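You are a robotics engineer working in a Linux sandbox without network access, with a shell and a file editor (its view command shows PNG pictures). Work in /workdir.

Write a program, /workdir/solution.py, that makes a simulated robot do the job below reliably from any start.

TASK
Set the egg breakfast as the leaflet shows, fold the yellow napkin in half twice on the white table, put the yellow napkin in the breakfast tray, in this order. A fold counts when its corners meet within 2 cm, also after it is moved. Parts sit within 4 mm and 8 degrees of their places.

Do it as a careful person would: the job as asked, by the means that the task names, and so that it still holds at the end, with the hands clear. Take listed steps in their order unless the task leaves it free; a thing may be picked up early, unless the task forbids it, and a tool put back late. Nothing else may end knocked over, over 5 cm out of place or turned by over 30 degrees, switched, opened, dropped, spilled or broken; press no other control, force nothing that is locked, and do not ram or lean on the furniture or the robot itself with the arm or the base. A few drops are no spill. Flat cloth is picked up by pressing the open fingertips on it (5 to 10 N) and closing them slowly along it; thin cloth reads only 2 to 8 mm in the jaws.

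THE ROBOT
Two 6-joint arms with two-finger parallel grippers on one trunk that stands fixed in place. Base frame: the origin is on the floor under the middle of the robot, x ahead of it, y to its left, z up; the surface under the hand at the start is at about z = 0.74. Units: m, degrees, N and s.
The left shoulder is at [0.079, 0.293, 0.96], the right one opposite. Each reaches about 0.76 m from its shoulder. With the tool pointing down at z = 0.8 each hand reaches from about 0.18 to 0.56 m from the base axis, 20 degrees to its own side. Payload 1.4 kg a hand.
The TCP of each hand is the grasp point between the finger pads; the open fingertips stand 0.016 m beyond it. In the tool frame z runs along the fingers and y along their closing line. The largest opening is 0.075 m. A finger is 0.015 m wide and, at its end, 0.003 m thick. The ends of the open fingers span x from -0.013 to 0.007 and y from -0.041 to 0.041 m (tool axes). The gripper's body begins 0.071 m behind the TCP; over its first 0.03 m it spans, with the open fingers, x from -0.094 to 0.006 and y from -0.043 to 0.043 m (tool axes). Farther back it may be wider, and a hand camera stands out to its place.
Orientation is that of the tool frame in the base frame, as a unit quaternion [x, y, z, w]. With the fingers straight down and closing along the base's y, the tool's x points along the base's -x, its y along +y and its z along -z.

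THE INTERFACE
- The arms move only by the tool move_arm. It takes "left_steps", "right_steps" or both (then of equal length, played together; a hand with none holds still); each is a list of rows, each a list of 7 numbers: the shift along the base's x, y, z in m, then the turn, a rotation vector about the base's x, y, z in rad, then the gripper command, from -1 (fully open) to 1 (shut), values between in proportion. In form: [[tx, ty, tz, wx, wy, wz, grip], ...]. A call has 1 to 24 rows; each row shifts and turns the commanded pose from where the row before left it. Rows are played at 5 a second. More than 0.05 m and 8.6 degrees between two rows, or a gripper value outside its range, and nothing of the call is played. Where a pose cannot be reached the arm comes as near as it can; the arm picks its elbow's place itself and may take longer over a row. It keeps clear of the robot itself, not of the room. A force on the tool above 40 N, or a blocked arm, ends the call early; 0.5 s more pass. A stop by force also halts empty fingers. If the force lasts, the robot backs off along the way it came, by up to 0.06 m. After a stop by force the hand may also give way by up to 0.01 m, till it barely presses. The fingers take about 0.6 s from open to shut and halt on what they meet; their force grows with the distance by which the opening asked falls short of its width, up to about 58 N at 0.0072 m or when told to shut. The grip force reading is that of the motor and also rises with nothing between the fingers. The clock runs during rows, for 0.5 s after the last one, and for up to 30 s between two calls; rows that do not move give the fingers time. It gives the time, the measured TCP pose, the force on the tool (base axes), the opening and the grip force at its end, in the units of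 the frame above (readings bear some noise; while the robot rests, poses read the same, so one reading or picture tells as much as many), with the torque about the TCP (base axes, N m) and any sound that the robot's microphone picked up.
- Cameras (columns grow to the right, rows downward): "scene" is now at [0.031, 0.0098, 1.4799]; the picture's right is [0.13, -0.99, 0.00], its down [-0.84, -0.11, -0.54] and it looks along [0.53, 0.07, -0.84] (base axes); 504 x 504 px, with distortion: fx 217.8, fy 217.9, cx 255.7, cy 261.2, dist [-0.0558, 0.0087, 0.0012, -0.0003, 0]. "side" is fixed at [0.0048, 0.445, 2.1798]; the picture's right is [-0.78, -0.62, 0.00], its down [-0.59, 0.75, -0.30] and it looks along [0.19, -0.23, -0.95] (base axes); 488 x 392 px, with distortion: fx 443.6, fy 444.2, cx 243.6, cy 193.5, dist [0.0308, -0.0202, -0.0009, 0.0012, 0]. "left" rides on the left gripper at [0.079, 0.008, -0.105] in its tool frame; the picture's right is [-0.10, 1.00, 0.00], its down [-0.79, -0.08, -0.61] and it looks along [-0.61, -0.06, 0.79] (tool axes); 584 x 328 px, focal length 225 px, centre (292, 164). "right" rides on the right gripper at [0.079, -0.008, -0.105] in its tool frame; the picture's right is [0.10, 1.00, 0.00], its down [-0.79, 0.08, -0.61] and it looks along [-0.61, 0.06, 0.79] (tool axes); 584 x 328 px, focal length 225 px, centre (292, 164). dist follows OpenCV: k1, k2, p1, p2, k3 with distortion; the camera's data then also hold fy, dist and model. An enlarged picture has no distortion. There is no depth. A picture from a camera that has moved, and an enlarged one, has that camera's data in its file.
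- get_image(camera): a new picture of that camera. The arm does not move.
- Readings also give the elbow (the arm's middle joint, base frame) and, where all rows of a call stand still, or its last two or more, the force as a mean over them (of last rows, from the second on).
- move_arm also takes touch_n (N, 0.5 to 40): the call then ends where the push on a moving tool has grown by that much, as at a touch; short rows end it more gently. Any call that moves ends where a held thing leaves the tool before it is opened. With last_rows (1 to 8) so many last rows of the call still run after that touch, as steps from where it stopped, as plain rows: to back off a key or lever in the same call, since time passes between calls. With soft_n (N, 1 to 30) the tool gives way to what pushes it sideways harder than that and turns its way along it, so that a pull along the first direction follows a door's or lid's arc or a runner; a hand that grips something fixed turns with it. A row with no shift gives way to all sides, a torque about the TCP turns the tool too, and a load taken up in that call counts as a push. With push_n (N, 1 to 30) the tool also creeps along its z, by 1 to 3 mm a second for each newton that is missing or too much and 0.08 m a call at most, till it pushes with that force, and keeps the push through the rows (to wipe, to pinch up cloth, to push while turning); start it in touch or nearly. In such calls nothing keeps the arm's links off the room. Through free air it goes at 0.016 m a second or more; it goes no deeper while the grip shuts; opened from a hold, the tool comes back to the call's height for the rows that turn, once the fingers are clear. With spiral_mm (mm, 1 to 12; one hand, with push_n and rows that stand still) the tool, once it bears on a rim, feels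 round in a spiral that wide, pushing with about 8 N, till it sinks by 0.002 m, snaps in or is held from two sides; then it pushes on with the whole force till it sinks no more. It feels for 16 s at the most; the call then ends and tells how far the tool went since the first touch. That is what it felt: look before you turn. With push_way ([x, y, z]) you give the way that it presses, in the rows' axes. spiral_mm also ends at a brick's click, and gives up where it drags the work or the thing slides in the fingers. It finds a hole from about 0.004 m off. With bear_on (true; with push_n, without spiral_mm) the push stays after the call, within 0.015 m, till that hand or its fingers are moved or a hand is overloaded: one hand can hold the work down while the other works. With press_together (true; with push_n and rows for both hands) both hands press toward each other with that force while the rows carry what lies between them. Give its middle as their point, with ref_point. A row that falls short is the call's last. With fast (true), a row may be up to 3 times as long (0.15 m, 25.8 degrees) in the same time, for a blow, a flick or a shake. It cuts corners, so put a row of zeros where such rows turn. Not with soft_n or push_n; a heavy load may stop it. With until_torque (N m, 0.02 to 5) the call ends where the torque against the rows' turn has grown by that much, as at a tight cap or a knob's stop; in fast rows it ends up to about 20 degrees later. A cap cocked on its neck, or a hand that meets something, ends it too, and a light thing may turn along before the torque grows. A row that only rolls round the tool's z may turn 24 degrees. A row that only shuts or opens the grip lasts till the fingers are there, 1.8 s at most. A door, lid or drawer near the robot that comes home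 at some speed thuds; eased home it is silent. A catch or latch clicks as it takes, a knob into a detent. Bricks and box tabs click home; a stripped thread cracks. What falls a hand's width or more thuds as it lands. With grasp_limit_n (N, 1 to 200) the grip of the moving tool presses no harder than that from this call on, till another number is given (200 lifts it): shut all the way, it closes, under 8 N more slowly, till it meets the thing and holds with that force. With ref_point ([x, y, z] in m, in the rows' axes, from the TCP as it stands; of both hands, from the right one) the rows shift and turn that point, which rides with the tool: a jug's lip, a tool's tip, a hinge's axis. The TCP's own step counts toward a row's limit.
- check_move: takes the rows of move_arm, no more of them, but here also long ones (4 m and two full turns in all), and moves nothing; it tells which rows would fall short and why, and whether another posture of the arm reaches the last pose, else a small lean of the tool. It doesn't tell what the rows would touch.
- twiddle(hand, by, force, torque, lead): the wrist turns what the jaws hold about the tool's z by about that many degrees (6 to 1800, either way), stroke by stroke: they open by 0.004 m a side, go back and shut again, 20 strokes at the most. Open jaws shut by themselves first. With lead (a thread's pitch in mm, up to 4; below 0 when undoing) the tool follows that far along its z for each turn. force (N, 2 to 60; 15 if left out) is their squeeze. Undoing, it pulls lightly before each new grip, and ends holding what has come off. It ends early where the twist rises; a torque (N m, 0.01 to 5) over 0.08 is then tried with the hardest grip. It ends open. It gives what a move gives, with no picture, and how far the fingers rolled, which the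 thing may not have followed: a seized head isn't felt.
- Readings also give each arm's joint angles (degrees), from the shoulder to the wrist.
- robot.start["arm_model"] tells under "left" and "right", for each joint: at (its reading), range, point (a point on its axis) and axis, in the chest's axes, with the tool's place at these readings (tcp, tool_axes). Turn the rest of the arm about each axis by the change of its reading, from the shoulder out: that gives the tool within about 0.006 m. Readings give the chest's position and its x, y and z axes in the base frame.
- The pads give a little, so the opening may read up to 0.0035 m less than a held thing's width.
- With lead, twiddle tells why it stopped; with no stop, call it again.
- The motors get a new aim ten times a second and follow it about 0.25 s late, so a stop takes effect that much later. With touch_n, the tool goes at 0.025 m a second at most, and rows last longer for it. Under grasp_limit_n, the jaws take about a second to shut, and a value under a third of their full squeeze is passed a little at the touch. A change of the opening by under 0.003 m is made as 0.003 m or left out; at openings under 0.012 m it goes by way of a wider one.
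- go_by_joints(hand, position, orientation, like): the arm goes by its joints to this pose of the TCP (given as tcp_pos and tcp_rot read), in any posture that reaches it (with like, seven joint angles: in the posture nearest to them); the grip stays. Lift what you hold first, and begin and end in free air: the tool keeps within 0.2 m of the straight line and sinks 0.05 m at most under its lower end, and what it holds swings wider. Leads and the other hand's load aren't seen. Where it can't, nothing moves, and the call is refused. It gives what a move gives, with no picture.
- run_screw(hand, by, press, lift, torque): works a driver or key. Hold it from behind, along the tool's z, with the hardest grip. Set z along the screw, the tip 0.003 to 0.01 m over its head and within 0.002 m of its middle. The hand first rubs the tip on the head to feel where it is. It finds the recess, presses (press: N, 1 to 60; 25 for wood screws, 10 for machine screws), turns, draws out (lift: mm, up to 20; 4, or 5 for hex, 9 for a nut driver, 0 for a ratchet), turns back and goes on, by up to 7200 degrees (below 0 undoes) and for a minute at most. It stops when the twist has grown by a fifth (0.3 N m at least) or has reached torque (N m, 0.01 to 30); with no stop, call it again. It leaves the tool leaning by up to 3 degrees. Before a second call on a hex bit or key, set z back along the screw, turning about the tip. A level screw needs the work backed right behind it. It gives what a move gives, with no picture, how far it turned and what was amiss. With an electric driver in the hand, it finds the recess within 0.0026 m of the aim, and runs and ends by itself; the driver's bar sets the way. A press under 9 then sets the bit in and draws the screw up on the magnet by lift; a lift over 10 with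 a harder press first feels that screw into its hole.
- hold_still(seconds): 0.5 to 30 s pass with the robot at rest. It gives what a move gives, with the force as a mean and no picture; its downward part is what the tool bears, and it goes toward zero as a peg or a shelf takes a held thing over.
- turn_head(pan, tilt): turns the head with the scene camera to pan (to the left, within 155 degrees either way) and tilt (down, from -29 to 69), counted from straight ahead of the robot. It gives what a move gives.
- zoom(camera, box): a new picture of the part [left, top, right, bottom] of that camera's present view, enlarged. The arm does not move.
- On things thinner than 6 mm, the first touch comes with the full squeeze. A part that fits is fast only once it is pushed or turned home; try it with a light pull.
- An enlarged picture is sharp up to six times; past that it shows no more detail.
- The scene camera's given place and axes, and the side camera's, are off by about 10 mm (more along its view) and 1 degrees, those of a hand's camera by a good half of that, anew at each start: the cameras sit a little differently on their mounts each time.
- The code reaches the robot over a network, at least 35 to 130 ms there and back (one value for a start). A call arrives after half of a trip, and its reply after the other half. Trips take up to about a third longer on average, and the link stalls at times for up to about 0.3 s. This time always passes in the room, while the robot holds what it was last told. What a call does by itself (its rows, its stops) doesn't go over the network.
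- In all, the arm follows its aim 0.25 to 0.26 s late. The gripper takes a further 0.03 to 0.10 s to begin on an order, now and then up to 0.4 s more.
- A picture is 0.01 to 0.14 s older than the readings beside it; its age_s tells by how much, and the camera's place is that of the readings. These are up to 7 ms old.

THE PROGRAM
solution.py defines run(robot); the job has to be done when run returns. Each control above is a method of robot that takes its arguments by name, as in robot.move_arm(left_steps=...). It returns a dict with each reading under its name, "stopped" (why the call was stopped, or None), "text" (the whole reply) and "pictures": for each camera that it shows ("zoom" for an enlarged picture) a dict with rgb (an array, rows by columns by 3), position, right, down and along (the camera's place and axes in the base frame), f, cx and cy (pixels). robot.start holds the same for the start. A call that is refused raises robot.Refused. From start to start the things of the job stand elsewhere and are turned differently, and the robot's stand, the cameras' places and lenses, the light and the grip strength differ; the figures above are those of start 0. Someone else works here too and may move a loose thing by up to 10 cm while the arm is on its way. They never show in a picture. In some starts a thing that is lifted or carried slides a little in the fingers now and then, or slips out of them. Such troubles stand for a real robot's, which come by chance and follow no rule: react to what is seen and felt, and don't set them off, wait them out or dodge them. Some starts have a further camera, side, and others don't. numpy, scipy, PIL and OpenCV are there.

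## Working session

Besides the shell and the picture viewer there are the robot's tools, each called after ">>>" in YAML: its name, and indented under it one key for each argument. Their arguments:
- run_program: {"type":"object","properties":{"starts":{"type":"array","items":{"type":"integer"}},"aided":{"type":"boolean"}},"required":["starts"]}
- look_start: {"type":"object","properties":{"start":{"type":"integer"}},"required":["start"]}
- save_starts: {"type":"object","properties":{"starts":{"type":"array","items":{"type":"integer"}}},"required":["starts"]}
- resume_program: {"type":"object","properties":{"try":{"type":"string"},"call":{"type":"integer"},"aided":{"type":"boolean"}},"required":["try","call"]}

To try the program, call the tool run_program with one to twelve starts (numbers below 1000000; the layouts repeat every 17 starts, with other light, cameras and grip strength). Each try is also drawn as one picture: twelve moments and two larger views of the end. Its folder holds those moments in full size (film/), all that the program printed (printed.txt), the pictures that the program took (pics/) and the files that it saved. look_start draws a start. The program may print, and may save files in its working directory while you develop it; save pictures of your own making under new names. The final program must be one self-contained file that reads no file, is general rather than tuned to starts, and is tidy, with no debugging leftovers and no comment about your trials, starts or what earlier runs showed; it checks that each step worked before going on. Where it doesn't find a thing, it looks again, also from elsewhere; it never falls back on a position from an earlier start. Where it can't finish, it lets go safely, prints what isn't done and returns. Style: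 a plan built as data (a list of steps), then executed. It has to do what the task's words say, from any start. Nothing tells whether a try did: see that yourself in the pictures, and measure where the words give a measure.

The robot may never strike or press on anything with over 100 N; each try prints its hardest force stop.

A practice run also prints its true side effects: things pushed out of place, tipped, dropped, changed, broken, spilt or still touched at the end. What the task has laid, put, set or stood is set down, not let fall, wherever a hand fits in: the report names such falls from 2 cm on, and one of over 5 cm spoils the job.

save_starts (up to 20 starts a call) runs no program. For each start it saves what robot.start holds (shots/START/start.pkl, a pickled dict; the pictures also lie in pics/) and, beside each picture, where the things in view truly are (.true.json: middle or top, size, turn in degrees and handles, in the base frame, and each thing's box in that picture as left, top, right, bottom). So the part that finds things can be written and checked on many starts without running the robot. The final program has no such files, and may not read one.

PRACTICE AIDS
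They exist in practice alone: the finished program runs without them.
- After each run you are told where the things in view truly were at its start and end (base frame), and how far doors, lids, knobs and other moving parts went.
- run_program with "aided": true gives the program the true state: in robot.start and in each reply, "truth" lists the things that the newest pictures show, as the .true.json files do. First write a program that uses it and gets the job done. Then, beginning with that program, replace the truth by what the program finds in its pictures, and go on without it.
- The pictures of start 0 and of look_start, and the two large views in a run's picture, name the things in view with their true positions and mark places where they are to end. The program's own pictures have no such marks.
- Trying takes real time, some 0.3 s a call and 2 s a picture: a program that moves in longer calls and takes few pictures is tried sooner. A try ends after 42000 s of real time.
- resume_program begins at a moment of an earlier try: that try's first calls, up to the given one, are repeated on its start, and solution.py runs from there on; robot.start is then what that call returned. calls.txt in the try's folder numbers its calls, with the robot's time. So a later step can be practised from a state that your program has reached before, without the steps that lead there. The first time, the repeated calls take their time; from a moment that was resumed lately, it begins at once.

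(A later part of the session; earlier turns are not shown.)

```bash
cd /workdir; cat src/p2*.py; cat src/p5*.py; cat src/p7*.py
```

```text
# ---------------------------------------------------------------- pictures and outline fitting

class Picture:
    """An undistorted picture.  Its channels are log brightness, log red/blue and log red/green."""

    def __init__(self, data):
        self.rgb = data['rgb']
        self.size = np.array(self.rgb.shape[1::-1])
        self.pose = self.placed(data)
        self.f, self.centre = data['f'], np.array([data['cx'], data['cy']]) - 0.5
        log = np.log(cv2.GaussianBlur(self.rgb.astype(np.float32), (0, 0), 0.7) + 12)
        self.channels = np.dstack([log.mean(2), log[..., 0] - log[..., 2], log[..., 0] - log[..., 1]])
        self.blocked, self.blurred = np.zeros(self.rgb.shape[:2], np.uint8), {}

    @staticmethod
    def placed(data):
        """The camera's pose as the robot gives it."""
        axes = np.array([data['right'], data['down'], data['along']]).T
        return pose(data['position'], Rotation.from_matrix(axes).as_matrix())

    def copy(self):
        other = copy.copy(self)
        other.blocked = self.blocked.copy()
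        return other

    @property
    def eye(self):
        return self.pose[:3, 3]

    def depth(self, points):
        return (points - self.eye) @ self.pose[:3, 2]

    def project(self, points):
        C = (points - self.eye) @ self.pose[:3, :3]
        return C[..., :2] / np.maximum(C[..., 2:], 1e-3) * self.f + self.centre

    def onto(self, pixels, z):
        """Where the pixels' rays meet the level plane at height z."""
        flat = (np.asarray(pixels, float) - self.centre) / self.f
        rays = flat @ self.pose[:3, :2].T + self.pose[:3, 2]
        return self.eye + rays * ((z - self.eye[2]) / rays[..., 2:])

    def scale(self, point):
        """Pixels to the metre at a point."""
        return self.f / max(float(self.depth(point)), 0.08)

    def slopes(self, blur):
        """The steps of the channels to the right and downwards, at a scale of so many pixels."""
        blur = 0.8 * 1.4 ** round(np.log(max(blur / 0.8, 1)) / np.log(1.4))
        if blur not in self.blurred:
            smooth = cv2.GaussianBlur(self.channels, (0, 0), np.sqrt(blur ** 2 - 0.49))
            self.blurred[blur] = [np.gradient(smooth, axis=axis) * np.float32(blur / 0.8) for axis in (1, 0)]
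        return self.blurred[blur]

    def white(self):
        """The channels of the white table, which is most of what is bright at its height."""
        pixels = self.project(lattice(np.arange(0.3, 0.66, 0.01)[:, None] * X + TABLE * Z,
                                      np.arange(-0.7, 0.3, 0.01)[:, None] * Y))
        values = sample(self.channels, pixels[None, self.shows(pixels)])[0]
        values = values[values[:, 1] <= np.percentile(values[:, 1], 20) + 0.3]
        return np.median(values[values[:, 0] >= np.median(values[:, 0])], axis=0)

    def shows(self, pixels, border=3):
        inside = ((pixels > border) & (pixels < self.size - 1 - border)).all(-1)
        at = np.clip(pixels, 0, self.size - 1).astype(int)
        return inside & (self.blocked[at[..., 1], at[..., 0]] == 0)

    def block(self, points, grow=2):
        """Rules out the part of the picture that a convex body covers."""
        points = points[self.depth(points) > 0.01]
        if len(points) > 2:
            hull = cv2.convexHull(np.clip(self.project(points), -3e4, 3e4).astype(np.int32))
            cv2.fillConvexPoly(self.blocked, hull, 1)
            cv2.polylines(self.blocked, [hull], True, 1, 2 * int(grow) + 1)


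def sample(image, pixels):
    pixels = pixels.astype(np.float32)
    return cv2.remap(image, pixels[..., 0], pixels[..., 1], cv2.INTER_LINEAR, borderMode=cv2.BORDER_REPLICATE)


# Edges run so that the body is on their left as the camera sees it.  An edge detector gets the steps
# of the channels across an edge, from the body outwards, and tells how much each looks like its edge.

def any_edge(step):
    return (step[..., 0] / 0.035) ** 2 + (step[..., 1] / 0.03) ** 2


def lit_edge(step):
    return (np.minimum(step[..., 0], -0.3 * step[..., 0]) / 0.03) ** 2


def dark_edge(step):
    return (np.maximum(step[..., 0], 0) / 0.08) ** 2


def gated(step, colour_change):
    """Edges count as far as the colour changes across them in the expected way."""
    return np.clip(5 * uniform_filter1d(colour_change, 5, axis=-1), 0, 1) ** 2 * any_edge(step)


def wood_edge(step):
    return gated(step, (0.17 * step[..., 1] - step[..., 2]) / 0.11)


def blue_edge(step):
    return gated(step, step[..., 1] / 0.3)


def golden_edge(step):
    return gated(step, -np.minimum(step[..., 0], step[..., 1]) / 0.3)


# A tint is a pixel's channels less those of the white table.

def redness(tint):
    return tint[..., 2] - 0.17 * tint[..., 1]


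def is_blue(tint):
    return tint[..., 1] < -0.2


def is_brown(tint):
    return (tint[..., 1] > 0.35) & (redness(tint) > 0.14)


def is_golden(tint):
    return (tint[..., 1] > 0.25) & (np.abs(redness(tint) - 0.07) < 0.06)


def is_wood(tint):
    return (tint[..., 1] > 0.3) & (redness(tint) > 0.05)


def is_dark(tint):
    return (np.abs(tint[..., 1] - 0.15) < 0.45) & (tint[..., 0] < -0.9)


def is_pale(tint):
    return (np.abs(tint[..., 1] - 0.08) < 0.18) & (tint[..., 0] > -0.7)


def is_ivory(tint):
    return (np.abs(tint[..., 1] - 0.1) < 0.12) & (tint[..., 0] > -0.65)


class Edges:
    """Model edges laid over one picture, with the edge strength found along each one's normal."""

    def __init__(self, picture, T, edges, detector, reach):
        points = apply(T, edges[:, :3])
        pixels = picture.project(points)
        seen = picture.shows(pixels) & (picture.depth(points) > 0.02)
        self.picture, self.points, self.pixels = picture, points[seen], pixels[seen]
        self.count = int(seen.sum())
        if self.count:
            step = 10 * (picture.project(self.points + 0.1 * edges[seen, 3:] @ T[:3, :3].T) - self.pixels)
            along, self.share = unit(step), np.minimum(np.linalg.norm(step, axis=1) / 5, 1)
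            self.normal = np.c_[-along[:, 1], along[:, 0]]
            stops = np.arange(-reach - 0.5, reach + 1)
            across = self.pixels[:, None] + stops[:, None] * self.normal[:, None]
            values = sum(sample(picture.channels, across + k * along[:, None]) for k in (-1.5, 0, 1.5)) / 3
            self.offsets = stops[1:] - 0.5
            self.strength = detector(np.diff(values, axis=1)) * picture.shows(across[:, 1:], 1)

    def pull(self, x, pivot, width):
        """Normal equations that draw the edges, moved by x, to the picture's edges nearby."""
        picture, points = self.picture, apply(nudge(x, pivot), self.points)
        pixels = picture.project(points)
        offset = ((pixels - self.pixels) * self.normal).sum(1)
        weights = self.strength * np.exp(-0.5 * ((self.offsets - offset[:, None]) / width) ** 2)
        total = weights.sum(1)
        miss = weights @ self.offsets / (total + 1e-12) - offset
        trust = self.share * total / (total + 1) / (1 + (2 * miss / width) ** 2)
        inward = -((pixels - picture.centre) * self.normal).sum(1)
        gradient = np.c_[picture.f * self.normal, inward] @ picture.pose[:3, :3].T / picture.depth(points)[:, None]
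        J = np.c_[gradient, np.cross(points - pivot - x[:3], gradient)]
        return J.T @ (J * trust[:, None]), J.T @ (trust * miss), trust.sum()


class Fit:
    """A shape's pose, refined from T by its edges in some pictures.

    The covariance is that of a motion about the pivot.  The search starts from the motion x, `within` so many
    metres of the model's edges.  support is the share of the visible model edges that the pictures bear out.
    """

    def __init__(self, shape, pictures, T, covariance, within, pivot=None, x=np.zeros(6)):
        self.pivot = T[:3, 3] if pivot is None else pivot
        prior = np.linalg.inv(covariance)
        self.information, self.support, self.count = np.zeros((6, 6)), 0.0, 0
        scales = [p.scale(T[:3, 3]) for p in pictures]
        width = within / 2
        while True:
            widths = [max(width * scale, 1.2) for scale in scales]
            now = nudge(x, self.pivot) @ T
            sets = [(Edges(p, now, edges, detector, int(2.5 * w + 2)), w) for p, w in zip(pictures, widths)
                    for edges, detector in shape.edges(apply(inv(now), p.eye), p.f)]
            sets = [(edges, w) for edges, w in sets if edges.count]
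            if not sets:
                break
            start, pivot_now = x.copy(), self.pivot + x[:3]
            for _ in range(5):
                pulls = [(edges.pull(x - start, pivot_now, w), 1 / w ** 2) for edges, w in sets]
                self.information = sum(p[0] * weight for p, weight in pulls)
                drive = sum(p[1] * weight for p, weight in pulls)
                x = x + np.linalg.solve(self.information + prior, drive - prior @ x)
            self.count = sum(edges.share.sum() for edges, _ in sets)
            self.support = sum(p[2] for p, _ in pulls) / self.count
            if max(widths) <= 1.2:
                break
            width /= 2
        self.x, self.pose = x, nudge(x, self.pivot) @ T
        self.covariance = np.linalg.inv(self.information + prior)
        self.strain = float(x @ prior @ x)


def match(picture, shape, T, shifts, grain, sides=1):
    """How far a picture bears out a shape's outline at T, for each of some shifts that lie a grain apart.

    The outline is divided into `sides` by its direction, and the weakest of them count most.
    """
    right, down = picture.slopes(0.55 * grain * picture.scale(T[:3, 3]))
    score, seen, whole = np.zeros((len(shifts), sides)), np.zeros((len(shifts), sides)), np.full(sides, 1e-9)
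    for edges, detector in shape.edges(apply(inv(T), picture.eye), picture.f):
        edges = edges[::1 + len(edges) // 48]
        if len(edges):
            points = apply(T, edges[:, :3])
            step = picture.project(points + edges[:, 3:] @ T[:3, :3].T) - picture.project(points)
            side = (np.arctan2(step[:, 1], step[:, 0]) / (2 * np.pi) * sides % sides).astype(int) % sides
            weight = np.linalg.norm(step, axis=1)[:, None] * np.eye(sides)[side]
            cos, sin = unit(step).T[..., None].astype(np.float32)
            pixels = picture.project(points + shifts[:, None])
            dx, dy, shown = sample(right, pixels), sample(down, pixels), picture.shows(pixels)
            across, along = detector(cos * dy - sin * dx), any_edge(cos * dx + sin * dy)
            score += (shown * across / (across + 6 * along + 0.5)) @ weight
            seen, whole = seen + shown @ weight, whole + weight.sum(0)
    shares = np.sqrt(whole) / np.sqrt(whole).sum()
    return 1 / (1 / (score / np.maximum(seen, (0.6 if sides == 1 else 0.9) * whole) + 0.1) @ shares) - 0.1


def seek(picture, shape, T, doubt, pivot, reach, ways=(X, Y), turns=np.zeros((1, 3))):
    """Fits a shape from the best of some poses round T: turned about the pivot, and shifted by up to the reach."""
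    grain = max(reach / 8, 1.5 / picture.scale(pivot))
    steps = np.arange(-int(reach / grain), int(reach / grain) + 1)[:, None] * grain
    shifts, starts, scores = lattice(*(steps * way for way in ways)), [], []
    for turn in turns:
        motions = np.c_[shifts, np.tile(turn, (len(shifts), 1))]
        strain = (motions @ np.linalg.inv(doubt) * motions).sum(1)
        scores.append(match(picture, shape, nudge(np.r_[0, 0, 0, turn], pivot) @ T, shifts, grain) - strain / 300)
        starts.append(motions)
    return Fit(shape, [picture], T, doubt, 2 * grain, pivot, np.vstack(starts)[np.argmax(scores)])


def likelier(fitted, usual, unusual):
    """The fit for the usual case, unless it is poor and the fit for the unusual one is clearly better."""
    fit = fitted(usual)
    if fit.support > 0.78:
        return fit
    other = fitted(unusual)
    return other if other.support > fit.support + 0.1 else fit

# ---------------------------------------------------------------- calibration

class Belief:
    """A Kalman filter over the tray's pose and the errors of the cameras' mounts and of the arms."""
    SCENE, TRAY = slice(0, 6), slice(6, 9)
    JOINTS, MOUNT = {'left': slice(9, 24), 'right': slice(30, 45)}, {'left': slice(24, 30), 'right': slice(45, 51)}

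    def __init__(self, body):
        self.body = body
        joints, sag = np.radians([0.6, 0.5, 0.6, 2.5, 1.6, 3]), np.radians([0.3, 0.3, 0.3])
        base, mount = np.r_[[12 * MM] * 3, [0.4 * DEG] * 3], np.r_[4 * MM, 4 * MM, 8 * MM, [0.45 * DEG] * 3]
        scene = np.r_[7 * MM, 7 * MM, 15 * MM, [0.8 * DEG] * 3]
        self.P = np.diag(np.r_[scene, np.zeros(3), np.tile(np.r_[joints, sag, base, mount], 2)] ** 2)
        self.x = np.zeros(len(self.P))
        for arm in body.arms:
            self.x[self.JOINTS[arm.side]][6:9] = np.radians([0.35, 0, 0.45])
            middle = pose([0.4, 0.3 * arm.sign, 0.85], pointing(0))
            self.pin(arm, arm.inverse(middle), lambda T: T[:3, 3] - middle[:3, 3], 2.5 * MM)

    def pin(self, arm, q, miss, noise):
        """Learns that miss, a function of the tool's true pose at the motor angles q, is about zero."""
        def value(x):
            return np.atleast_1d(miss(arm.true(q, x[self.JOINTS[arm.side]])))

        H = np.array([value(self.x + step) - value(self.x) for step in 1e-5 * np.eye(len(self.x))]).T / 1e-5
        self.update(H, H @ self.P @ H.T + noise ** 2 * np.eye(len(H)), -value(self.x), 0)

    def update(self, H, before, change, after):
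        """Takes in that the quantities H @ x, with a covariance `before`, have changed and now have another."""
        gain = self.P @ H.T @ np.linalg.inv(before)
        self.x += gain @ change
        self.P -= gain @ (before - after) @ gain.T
        for arm in self.body.arms:
            arm.errors = self.x[self.JOINTS[arm.side]].copy()

    @property
    def tray(self):
        return self.tray_at(self.x)

    def tray_at(self, x):
        east, north, turn = x[self.TRAY]
        return pose([east, north, TABLE], rot(turn * Z))

    def put_tray(self, T, shift=8 * MM, turn=3 * DEG):
        """Forgets where the tray was, and takes T as the new guess."""
        self.x[self.TRAY] = T[0, 3], T[1, 3], heading(T[:, 0])
        self.P[self.TRAY], self.P[:, self.TRAY] = 0, 0
        self.P[self.TRAY, self.TRAY] = np.diag([shift, shift, turn]) ** 2

    def loosen_tray(self, by):
        """Allows for the tray having been nudged."""
        self.P[self.TRAY, self.TRAY] += np.diag([by, by, by / 0.2]) ** 2

    def mount(self, arm, x):
        return arm.mount @ nudge(x[self.MOUNT[arm.side]], np.zeros(3))

    def camera(self, arm, x):
        """The true pose of an arm's camera or, with no arm, of the scene camera."""
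        if arm is None:
            return Picture.placed(self.body.lenses['scene']) @ nudge(x[self.SCENE], np.zeros(3))
        return arm.true(arm.q, x[self.JOINTS[arm.side]]) @ self.mount(arm, x)

    def look(self, arm=None, around=None):
        """A picture with its true pose: the whole view, or one enlarged to hold the points `around`."""
        name = arm.side if arm else 'scene'
        lens, camera = self.body.lenses[name], self.camera(arm, self.x)
        picture = self.body.picture(name, None if around is None else frame(lens, apply(inv(camera), around)))
        picture.pose = camera
        if arm:
            for hull in Fingers(arm.gap).hulls():
                picture.block(apply(arm.pose, hull), 3 * picture.f / lens['f'])
        return picture

    def observe(self, camera, relative, slack, fitted, least):
        """Learns from a good fit of a shape whose pose in the camera's frame is relative(x)."""
        T = camera @ relative(self.x)
        steps = 1e-5 * np.eye(len(self.x))
        H = np.array([motion(camera @ relative(self.x + step) @ inv(T), T[:3, 3]) for step in steps]).T / 1e-5
        S = H @ self.P @ H.T + slack
        fit = fitted(T, S)
        if fit.support < least or fit.count < 20 or fit.strain > 60:
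            return None
        self.update(H, S, fit.x, np.linalg.inv(fit.information / 4 + np.linalg.inv(S)))
        return fit

    def see_tray(self, arm, pictures, within, load=()):
        slack = spread(1.8 * MM, 0.3 * DEG) if arm else spread(0.6 * MM, 0.15 * DEG)
        return self.observe(pictures[0].pose, lambda x: inv(self.camera(arm, x)) @ self.tray_at(x), slack,
                            lambda T, doubt: Fit(Laden(load), pictures, T, doubt, within), 0.3)

    def see_fingers(self, arm, picture):
        """Learns from the fingers' outline how the hand's camera is mounted."""
        blocked, picture.blocked = picture.blocked, np.zeros_like(picture.blocked)
        ways = (picture.pose[:3, :3] * [1, 1, 2]).T
        fit = self.observe(picture.pose, lambda x: inv(self.mount(arm, x)), spread(0.3 * MM, 0.1 * DEG),
                           lambda T, doubt: seek(picture, Fingers(arm.gap), T, doubt, T[:3, 3], 14 * MM, ways), 0.65)
        if fit:
            self.P[self.MOUNT[arm.side]] = self.P[:, self.MOUNT[arm.side]] = 0
        picture.pose, picture.blocked = self.camera(arm, self.x), blocked
        return fit


def frame(lens, points):
    """The box of a camera's picture, in its own proportions, that holds points of the camera's frame."""
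    size = np.array(lens['rgb'].shape[1::-1], float)
    pixels = points[:, :2] / np.maximum(points[:, 2:], 0.02) * lens['f'] + [lens['cx'], lens['cy']]
    low, high = np.clip(pixels.min(0), 0, size), np.clip(pixels.max(0), 0, size)
    half = size * max(((high - low) / size).max(), 1 / 6) / 2
    middle = np.clip((low + high) / 2, half, size - half)
    return np.r_[middle - half, middle + half]

# ---------------------------------------------------------------- the work cell

SAFE = TABLE + 0.14


class Thing:
    """A shape at a pose."""

    def __init__(self, shape, T):
        self.shape, self.pose = shape, T

    @property
    def middle(self):
        return apply(self.pose, self.shape.middle)

    @property
    def surface(self):
        return apply(self.pose, self.shape.surface)

    def distance(self, points):
        return self.shape.distance(apply(inv(self.pose), points))


class Cell:
    """The robot together with what it knows of itself and of the tray."""

    def __init__(self, robot):
        self.body = Body(robot)
        self.belief = Belief(self.body)
        self.backdrop, self.white = Thing(Backdrop(), None), None
        self.things = [self.backdrop]
        self.near, self.left = 0.0, 1.0

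    def clearance(self, arm, T, opening, without=(), touching=False, loaded=True, litter=0.0):
        """How far an arm with its tool at T stays from the tray, the things, and the table with `litter` that high on it.

        With `loaded`, what the hand holds counts too.  With `touching`, the fingers may touch the table and the tray's floor.
        """
        centres, radii = arm.spheres(T, opening)
        if arm.load and loaded:
            points = apply(T, arm.load.surface[::2])
            centres, radii = np.vstack([points, centres]), np.r_[np.zeros(len(points)), radii]
        wall, floor = TRAY.distances(apply(inv(self.belief.tray), centres))
        floor = np.minimum(floor, outside(centres, [self.near, -2, 0], [2, self.left, TABLE + litter]))
        if touching:
            floor[-2 * len(arm.FINGER):] = 1
        gaps = [wall, floor] + [thing.distance(centres) for thing in self.things
                                if thing.pose is not None and thing not in without]
        return float((np.min(gaps, axis=0) - radii).min())

    def apart(self, poses, opening=OPEN):
        """How far the arms stay from each other; one with no pose given stays where it is."""
        (a, ra), (b, rb) = (arm.spheres(poses[arm] if arm in poses else arm.target, opening) for arm in self.body.arms)
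        return float((np.linalg.norm(a[:, None] - b, axis=2) - ra[:, None] - rb).min())

    def travel(self, targets, openings=None, speed=0.18):
        """Swings tools to their targets, as high as it takes to pass all else."""
        paths = {}
        for arm, T in targets.items():
            if arm.margin(T) < 0:
                raise Trouble(f'the {arm.side} arm cannot reach there')

            def room(P):
                return min(self.clearance(arm, P, OPEN), arm.guard(P), self.apart({arm: P}))

            wanted = min(30 * MM, room(arm.target) - MM, room(T) - MM)
            options = [arm.sweep(T, speed, rise * DEG) for rise in (0, 6, 13, 22, 35)]
            paths[arm] = max(options, key=lambda path: min(wanted, *map(room, path)))
        return self.body.move(paths, openings and {arm: [opening] for arm, opening in openings.items()}, rest=1)

    def park(self, *arms):
        """Swings arms to the sides, out of the scene camera's view of the table."""
        rests = {arm: np.radians([72 * arm.sign, 14, 82, 80, 0, 0]) for arm in arms}
        away = {arm: arm.forward(q) for arm, q in rests.items() if np.abs(arm.q - q).max() > 10 * DEG}
        if away:
            self.travel(away, speed=0.22)

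    def find_tray(self):
        """Finds the tray anywhere on the table, with the head turned if need be."""
        belief = self.belief
        for pan in (None, 0, -25, 25):
            if pan is not None:
                self.body.turn_head(pan, 57)
            whole = belief.look(None, box(0.22, 0.72, -0.6, 0.45))
            self.white, guess = whole.white(), tray_guess(whole)
            if guess is None:
                continue
            picture = self.tray_picture(guess)
            guess = Fit(TRAY, [picture], guess, spread(10 * MM, np.array([0.5, 0.5, 4]) * DEG), 12 * MM).pose
            both = [Fit(TRAY, [picture], guess @ pose(rotation=rot(turn * Z)), spread(2 * MM, DEG), 3 * MM)
                    for turn in (0, np.pi)]
            belief.put_tray(max(both, key=lambda fit: fit.support).pose, 20 * MM)
            if belief.see_tray(None, [picture], 8 * MM):
                self.backdrop.pose = pose(belief.tray[:3, 3] + (TRAY.HALF[1] + 5 * MM) * X)
                return
        raise Trouble('the breakfast tray is not to be seen')

    def tray_picture(self, T):
        return self.belief.look(None, apply(T, box(-0.145, 0.145, -0.2, 0.2, 0, 0.02)))

    def tray_view(self, arm, turn, tilt, lean, distance):
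        """A reachable pose, clear of the table, from which the hand's camera has the tray in view."""
        centre = self.belief.tray[:3, 3]
        outward = unit((centre - arm.base) * [1, 1, 0])
        R = pointing(heading(outward) + turn * DEG, tilt * DEG, lean * DEG)
        position = centre - R @ (arm.mount[:3, 3] + distance * unit([-0.35, 0, 1]))
        position[2] = max(position[2], SAFE)
        for back in np.arange(0, 0.4, 0.02):
            T = pose(position - back * outward, R)
            if arm.margin(T) > 4 * DEG:
                return T
        return None

    def calibrate(self, arm, views):
        body, belief, good = self.body, self.belief, 0
        for view in views:
            T = self.tray_view(arm, *view)
            if T is None:
                continue
            self.travel({arm: T})
            picture = belief.look(arm)
            belief.see_fingers(arm, picture)
            fit = belief.see_tray(arm, [picture], 40 * MM if good == 0 else 15 * MM)
            good += fit is not None
        return good
```

```bash
cd /workdir; cat src/e20.py; cat src/x_f3.py
```

```text
@recorded
def run(robot):
    n=[1,3,4,5,6,9,10,13,14,16,0,2,7,8,11,12,15].index(layout(robot))
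    off=np.array([(.17,.13,.25),(.15,.11,.27)][n%2]); s0,pitch=.042,36; tension=.002; apex=[.172,.182][n//3%2]; flip=145; apex2=[.175,.188][n//2%2]; hp=[45,60,30][n//2%3]; t1=[.7,1.,1.3][n%3]; t2=[1.,1.3,.7][n//4%3]; mid=[.055,.067][n%2]; patting=n%4==0
    robot.say('variant',off,'apex',apex,apex2,'tight',t1,t2,'mid',mid,'hp',hp,patting); c=prepare(robot); leaflet(c); L,R=c.body.arms; fake=[corners(robot)]; now=lambda:fake[0] if FAKE else corners(robot); T1=2*MM
    robot.data=[]; look=c.belief.look
    def keep(*k):
        p=look(*k)
        if p: robot.data.append(dict(call=len(robot.log)-1,camera=p.pose,arms=[a.pose for a in (L,R)],gaps=[a.gap for a in (L,R)],K=corners(robot),x=c.belief.x.copy()))
        return p
    c.belief.look=keep
    def moved(p,q): fake[0]=moved_by(fake[0],p,q) if norm(fake[0][0]-fake[0][2])>.4 else fake[0]+q-p
    c.moved=moved
    def axes(K): return unit(flatv(K[2]-K[3]+K[1]-K[0])),unit(flatv(K[1]-K[2]+K[0]-K[3]))
    c.park(L); c.shots('start'); K=now(); width,length=norm(K[2]-K[3]),norm(K[1]-K[2]); e,f=axes(K); xs=.345 if c.left<.38 else .325
    gap=(np.abs(apply(inv(c.belief.tray),K[0]+np.linspace(0,1,30)[:,None]*(K[3]-K[0]))[:,:2])-TRAY.HALF).max(1).min()
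    if gap<3*MM:
        free_napkin(c,K,.018-gap); c.belief.put_tray(true_pose(robot.truth['breakfast tray'][0]),1*MM,.3*DEG); K=now(); e,f=axes(K)
    def spot(): K=now(); e,f=axes(K); return K[2]+.06*f-.052*e
    p=spot(); N=moved_by(K,p,p+(c.left+.031-K[2,1])*Y)
    if N[2,0]<xs-.006 or N[3,0]<.31 or abs(heading(axes(N)[1])+3*DEG)>7*DEG:
        Q=np.c_[K[[2,3,0,1],:2],np.full(4,TABLE)]; spots=[Q[0]-s*e+t*f for s in np.arange(.035,width-.03,.025) for t in np.arange(.035,length-.03,.025)]
        J,path,w,b=plan2(c,Q,np.array([max(xs,min(K[2,0],.36)),c.left-.012,TABLE]),wrap(4*DEG-heading(f)),spots); robot.say('plan',f'J{J:.1f} turn {w/DEG:.0f} bulge {b}',mm(path[0]-Q[0]),mm(path[-1]-path[0]))
        haul3(c,L,path,T1); fake[0]=apply(pose(path[-1],rot(w*Z))@pose(-path[0]),K); c.shots('brought'); K=now()
    for attempt in range(2):
        present(c,L,spot,lambda:now()[2],T1,.030,.021,gain=1.12); K=now()
        if attempt==0:
            T=solve(c,R,flatv(K[3])+[.035,.04,TABLE+T1],flat(40,pitch+10,0),(10,10,8),also=[lambda T:(shifted(T,.05*Z),4*MM)])
            c.travel({R:shifted(T,.05*Z)},{R:0.}); low=shifted(T,.028*Z); c.body.move({R:R.line(low,.07)},rest=1); c.body.settle({R:low},1.5*MM,2); touch(c,R,T,Z,TABLE+T1,3.5); lift_off(c,R,T[:3,:3],.07); K=now()
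        if side_grip2(c,L,K[2,0]+.021,True): break
        back_out(c,L,[.03*Y+.01*Z,.04*Y+.07*Z])
    else: return
    K=now(); G=apply(L.pose,END); e,f=axes(K); d=norm(K[2]-G); D=unit(flatv(K[2]-G))*d; L.inset,L.tail=D@e,-D@f; robot.say('L holds',mm(K[2]-G))
    goal=np.r_[K[3,:2],TABLE]+unit(off)*(width-L.inset)
    glide(c,[{L:(G+[s,s,h]*(goal-G),flat(-48,27+28*h))} for s,h in ((.06,.25),(.4,.7),(1,1))],.09,'sail',rest=2); c.shots('sail')
    way=heading(off)/DEG+3
    for s in (s0,s0+.018):
        K3=now()[3]; rise=unit(off); P=K3+np.array([.010,.036,.038])*(K3[2]<TABLE+.012)*.045/.055+rise*(s-.045*(K3[2]<TABLE+.012))
        if straddle(c,R,P,way,pitch,.022): break
        back_out(c,R,[-.05*R.target[:3,2]],.07)
    else: return
    K3=now()[3]; D=(K3-apply(R.pose,END))@R.pose[:3,:3]; robot.say('R holds (tool)',mm(D)); c.shots('both'); R.tail=.02; R.inset=np.sqrt(max(norm(D)**2-.02**2,.02**2)) if not FAKE else s
    nu=np.arcsin(unit(apply(L.target,END)-apply(R.target,END))@R.target[:3,2])/DEG+4
    O=np.array([.365,c.left-.2]); hfold5(c,now,O,width,length,tension,apex,4 if c.left>.44 else 0,nu,t1); c.shots('FOLD 1')
    fake[0]=np.r_[O,TABLE]+np.array([[0,-.175,0],[0,.175,0],[0,.175,0],[0,-.175,0]]); K=now()
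    if max(norm(K[1]-K[2]),norm(K[0]-K[3]))>.06: c.park(L); c.shots('end'); return
    def strip(): K=now(); e=unit(flatv(K[1]+K[2]-K[0]-K[3])); return K,e,np.cross(e,Z)
    def spot(): K,e,f=strip(); return K[[1,2]].mean(0)+.07*f-.05*e
    def point(): K,e,f=strip(); A=K[[1,2]].mean(0); return A+mid*f+.6*abs((K[1]-K[2])@e)/2*e
    for attempt in range(2):
        present(c,L,spot,point,2*T1,.029,0); K=now()
        if side_grip2(c,L,point()[0],False): break
        back_out(c,L,[.03*Y+.01*Z,.04*Y+.07*Z])
    else: return
    K,e,f=strip(); fold_over3(c,L,now,flip,apex2,K,apply(L.pose,END),t2); c.shots('gone'); fake[0]=K[[0,0,0,0]]; K=now(); S=K.mean(0); d=unit(e+f)
    if max(norm(k-S) for k in K)>.05: c.park(L); c.shots('end'); return
    if patting: pat(c,L,S,-d,4*T1)
    c.park(L); c.shots('FOLD 2'); K=now(); S=flatv(K.mean(0))+TABLE*Z; size=.17
    P=S+.07*f+.1*e; w=wrap(-65*DEG-heading(d)); S2=P+rot(w*Z)@(S-P); by=np.array([np.clip(xs+.03-S2[0],-.04,.04),min(.1,c.left-.035-S2[1]),0]); robot.say('expect',mm(S2+by))
    twirl(c,L,P,w,by,4*T1); fake[0]=apply(pose(P+by,rot(w*Z))@pose(-P),K); c.park(L); c.shots('turned'); d=rot(w*Z)@d
    if norm(flatv(now().mean(0)-S2-by))>.06: return
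    def point(): K=now(); return K.mean(0)+.6*(K[:,1].max()-K[:,1].mean())*Y
    for attempt in range(2):
        present(c,L,lambda:now().mean(0)+.062*d,point,4*T1,.033,0,pitch=40); S=now().mean(0)
        if side_grip2(c,L,S[0]+.022*d[0]/-d[1],False): break
        back_out(c,L,[.03*Y+.01*Z,.04*Y+.07*Z])
    else: return
    carry3(c,L,d,norm(now().mean(0)-apply(L.pose,END)),size,hp,[0,.015][n%2])
def free_napkin(c,K,by):
    L,R=c.body.arms; body=c.body; tray=c.belief.tray; out=tray[:3,0]*np.sign(tray[1,0]); f=np.cross(out,Z); P=tray[:3,3]+(TRAY.HALF[0]-TRAY.WALL/2)*out-.01*f+.011*Z
    T=solve(c,R,P,pointing(heading(f),20*DEG),(5,40,2),.035,also=[lambda T:(shifted(T,.06*Z),.035)],room=2*MM); why=R.why
    c.travel({R:shifted(T,.06*Z)},{R:.035}); low=shifted(T,.025*Z); body.move({R:R.line(low,.07)},rest=1); body.settle({R:low},1*MM,2); eyes(c,[R],0)
    body.move({R:R.line(T,.05)},rest=1); body.grip(R,0,4); body.grip(R,0,2); body.robot.say('rim',why,st(R)); eyes(c,[R],0)
    U=nudge(np.r_[0,0,0,.015/.24*f],tray[:3,3]-TRAY.HALF[0]*out)@T
    R.push=2*Z; body.move({R:R.line(U,.04)},rest=2,free=False); body.robot.say('raised',st(R)); c.shots('raised'); body.robot.say(body.robot.truth['breakfast tray'][0]); eyes(c,[R],0)
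    p=K.mean(0)+.11*Y; haul3(c,L,np.array([p,p+by*Y]),2*MM); c.moved(p,p+by*Y); c.shots('freed')
    R.push=np.zeros(3); body.move({R:R.line(T,.04)},rest=1,free=False); body.grip(R,.035,3); body.move({R:R.line(shifted(T,.06*Z),.07)},free=False); c.park(L,R); c.shots('lowered'); body.robot.say(body.robot.truth['breakfast tray'][0])
def hfold5(c,now,O,width,length,tension,apex,way,nu,tight):
    L,R=arms=c.body.arms; robot=c.body.robot; tail=(L.tail+R.tail)/2; half={a:width/2-a.inset+tension/2 for a in arms}; hang=length-tail; h=length/2; f=level(way*DEG); n=np.cross(Z,f); W=rot(way*DEG*Z)
    P0={a:apply(a.target,END) for a in arms}; L0=L.target; O=np.r_[O[:2],TABLE]; u0=unit(P0[L]-P0[R]); span=half[L]+half[R]; soft={L:(15,20,25),R:(45,6,20)}
    robot.say('holds',[(mm(a.inset),mm(a.tail)) for a in arms],'span',mm(span),mm(norm(P0[L]-P0[R])),'nu',round(np.arcsin(u0@R.target[:3,2])/DEG))
    def key(s,z,flip,flipR,by={}):
        return {a:(O+s*f+z*Z+a.sign*half[a]*n+(a.tail-tail)*(rot(flip*DEG*n)@f)+by.get(a,0),W@(rot(.45*flip*DEG*Y)@flat(-48,27) if a is L else rot(flipR*DEG*Y)@flat(nu,0)),soft[a]) for a in arms}
    back=.045 if c.left>.44 else .065; top=key(-back,hang+.02,80,25); M0=(P0[L]+P0[R])/2; M1=(top[L][0]+top[R][0])/2; turn=np.cross(u0,n); turn=unit(turn)*np.arccos(u0@n)
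    def mix(m,k):
        u=rot(m*turn)@u0; M=M0+[m*k,m,k]*(M1-M0); d=(norm(P0[L]-P0[R])*(1-m)+span*m-.006)/2
        return {L:(M+d*u,blend(L0,pose(rotation=top[L][1]),m)[:3,:3],soft[L]),R:(M-d*u,edge_frame(u)@rot((90-65*m)*DEG*Y)@flat(nu,0),soft[R])}
    glide2(c,[mix(.12,.16),mix(.35,.42),mix(.6,.68),mix(.82,.88),top],.11,'hung',rest=3); c.shots('hung'); eyes(c,arms,0)
    if min(a.gap for a in arms)<.3*MM: raise Trouble('lost')
    glide2(c,[key(.01-back,hang-.005,80,25),key(.085-back,hang-.04,90,25),key(.125,hang-.075,90,20)],.08,'drawn'); c.shots('drawn')
    glide2(c,[key(.165,.22,90,18),key(h+.015,apex,90,15)],.08,'laid half'); c.shots('laid half'); eyes(c,arms,0)
    def aim():
        K=now(); lower={L:K[1],R:K[0]}; by={a:np.clip(flatv(lower[a]-O-a.sign*width/2*n),-.06,.06)*(not FAKE) for a in arms}; mean=(by[L]+by[R])/2
        return {a:by[a]+((mean-by[a])@n)*n for a in arms}
    d=lambda old,new:tail+(old+tight*(new-old))*MM
    by=aim(); glide2(c,[key(d(135,115),apex-.01,80,15,by),key(d(78,52),.115,55,20,by),key(d(38,21),.07,30,28,by)],.07,'came back',rest=1); c.shots('came back'); eyes(c,arms,0)
    K=now(); robot.say('by',[mm(v[:2]) for v in by.values()],[mm(v[:2]) for v in aim().values()],'tails',[mm(laid_flat(a,K[j])-flatv(apply(a.pose,END)))[:2] for a,j in ((L,2),(R,3))]); by=aim()
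    glide2(c,[key(d(17,6),.04,10,36,by),key(tail-.003,.021,0,40,by),key(tail-.007,.012,0,40,by)],.05,'placed',rest=1); c.shots('placed'); eyes(c,arms,0)
    release(c,R,up=.014); c.shots('R gone'); release(c,L); c.shots('L gone'); c.park(L,R)
def fold_over3(c,a,now,flip,apex,K,G,tight):
    robot=c.body.robot; A,B=K[[1,2]].mean(0),K[[0,3]].mean(0); e=unit(flatv(A-B)); f=np.cross(e,Z); G=flatv(G)+TABLE*Z
    alongside,bite=(G-A)@f,np.hypot((A-G)@e,(A-G)[2]); target=lambda:flatv(now()[[0,3]].mean(0)+(alongside-.003)*f+bite*e)+TABLE*Z; E=target(); S=norm(G-B); ua=.5+(apex-(S-.168))/norm(E-G)
    robot.say('fold over: along',mm(alongside),'bite',mm(bite),'yaw',round(heading(f)/DEG),'S',mm(S),'ua',round(ua,2))
    key=lambda u,z,s,by=0:{a:(G+u*(E-G)+z*Z+by,rot((36+s*(flip-36))*DEG*f)@flat(-45,0),(15,20,25))}; u=lambda old,new:1-(old+tight*(new-old))*MM/norm(E-G)
    glide2(c,[key(.03,.04,.1),key(.22,.115,.3),key(ua,apex,.55)],.09,'top'); c.shots('top')
    glide2(c,[key(u(105,85),.16,.68),key(u(72,45),.125,.8),key(u(36,15),.075,.95)],.08,'over',rest=1); c.shots('over'); eyes(c,[a],0)
    by=target()-E; glide2(c,[key(u(14,2),.042,1,by)],.06,'nearly',rest=1); c.shots('nearly'); eyes(c,[a],0); by2=target()-E; robot.say('by',mm(by[:2]),mm(by2[:2])); by=by2
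    glide2(c,[key(1.01,.026,1,by),key(1.015,.016,1,by)],.04,'placed',rest=1); c.shots('placed'); eyes(c,[a],0)
    T=a.target; c.body.move({a:[T]*3},{a:[.014]},free=False); P=apply(T,END); out=unit(-e-.35*f)
    glide(c,[{a:(P+b,T[:3,:3])} for b in (.005*Z+.01*out,.007*Z+.036*out,.045*out+.06*Z)],.05,'let go',give=(15,15,15),opening=.014)
def twirl(c,a,P,angle,by,thick,wide=.06,force=6):
    body=c.body; P=np.r_[P[:2],TABLE+thick]; best=None; way=[(0,0),(.33,0),(.67,0),(1,0),(1,.5),(1,1)]
    for end in (-80,-65,-95,-50):
        keys=[]; J=((end+85)/25)**2; whys=[]
        for t,s in way:
            T=solve(c,a,P+s*by,pointing(end*DEG-angle*(1-t)),(1,25,1),wide,start=None,also=[lambda T:(shifted(T,.05*Z),wide)]*(t==0 or s==1),room=12*MM); J+=float(a.why.split('J')[1][:-1]); keys.append(T); whys.append(a.why[a.why.index('x'):-1])
        if best is None or J<best[0]: best=J,keys,end,whys
        if J<3: break
    J,keys,end,whys=best; A=keys[0]; body.robot.say('twirl',round(angle/DEG),end,whys)
    c.travel({a:shifted(A,.06*Z)},{a:wide}); low=shifted(A,.026*Z); body.move({a:a.line(low,.07)},rest=1); body.settle({a:low},1.5*MM,2)
    touch(c,a,A,Z,TABLE+thick); aims=[]; last=apply(A,END)
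    for T in along({a:keys},.075)[a]:
        p=apply(T,END); step=flatv(p-last); last=p; a.push=-force*Z+.25*force*unit(step)*(norm(step)>MM); aims.append(a.aim_at(against(T,wide,Z,TABLE+thick)))
    body.play({a:aims+aims[-1:]*2}); body.robot.say('twirled',st(a),mm(a.pose[:3,3]-keys[-1][:3,3]),(rotvec(a.pose@inv(keys[-1]))/DEG).round(1)); eyes(c,[a],0); lift_off(c,a,keys[-1][:3,:3])
```

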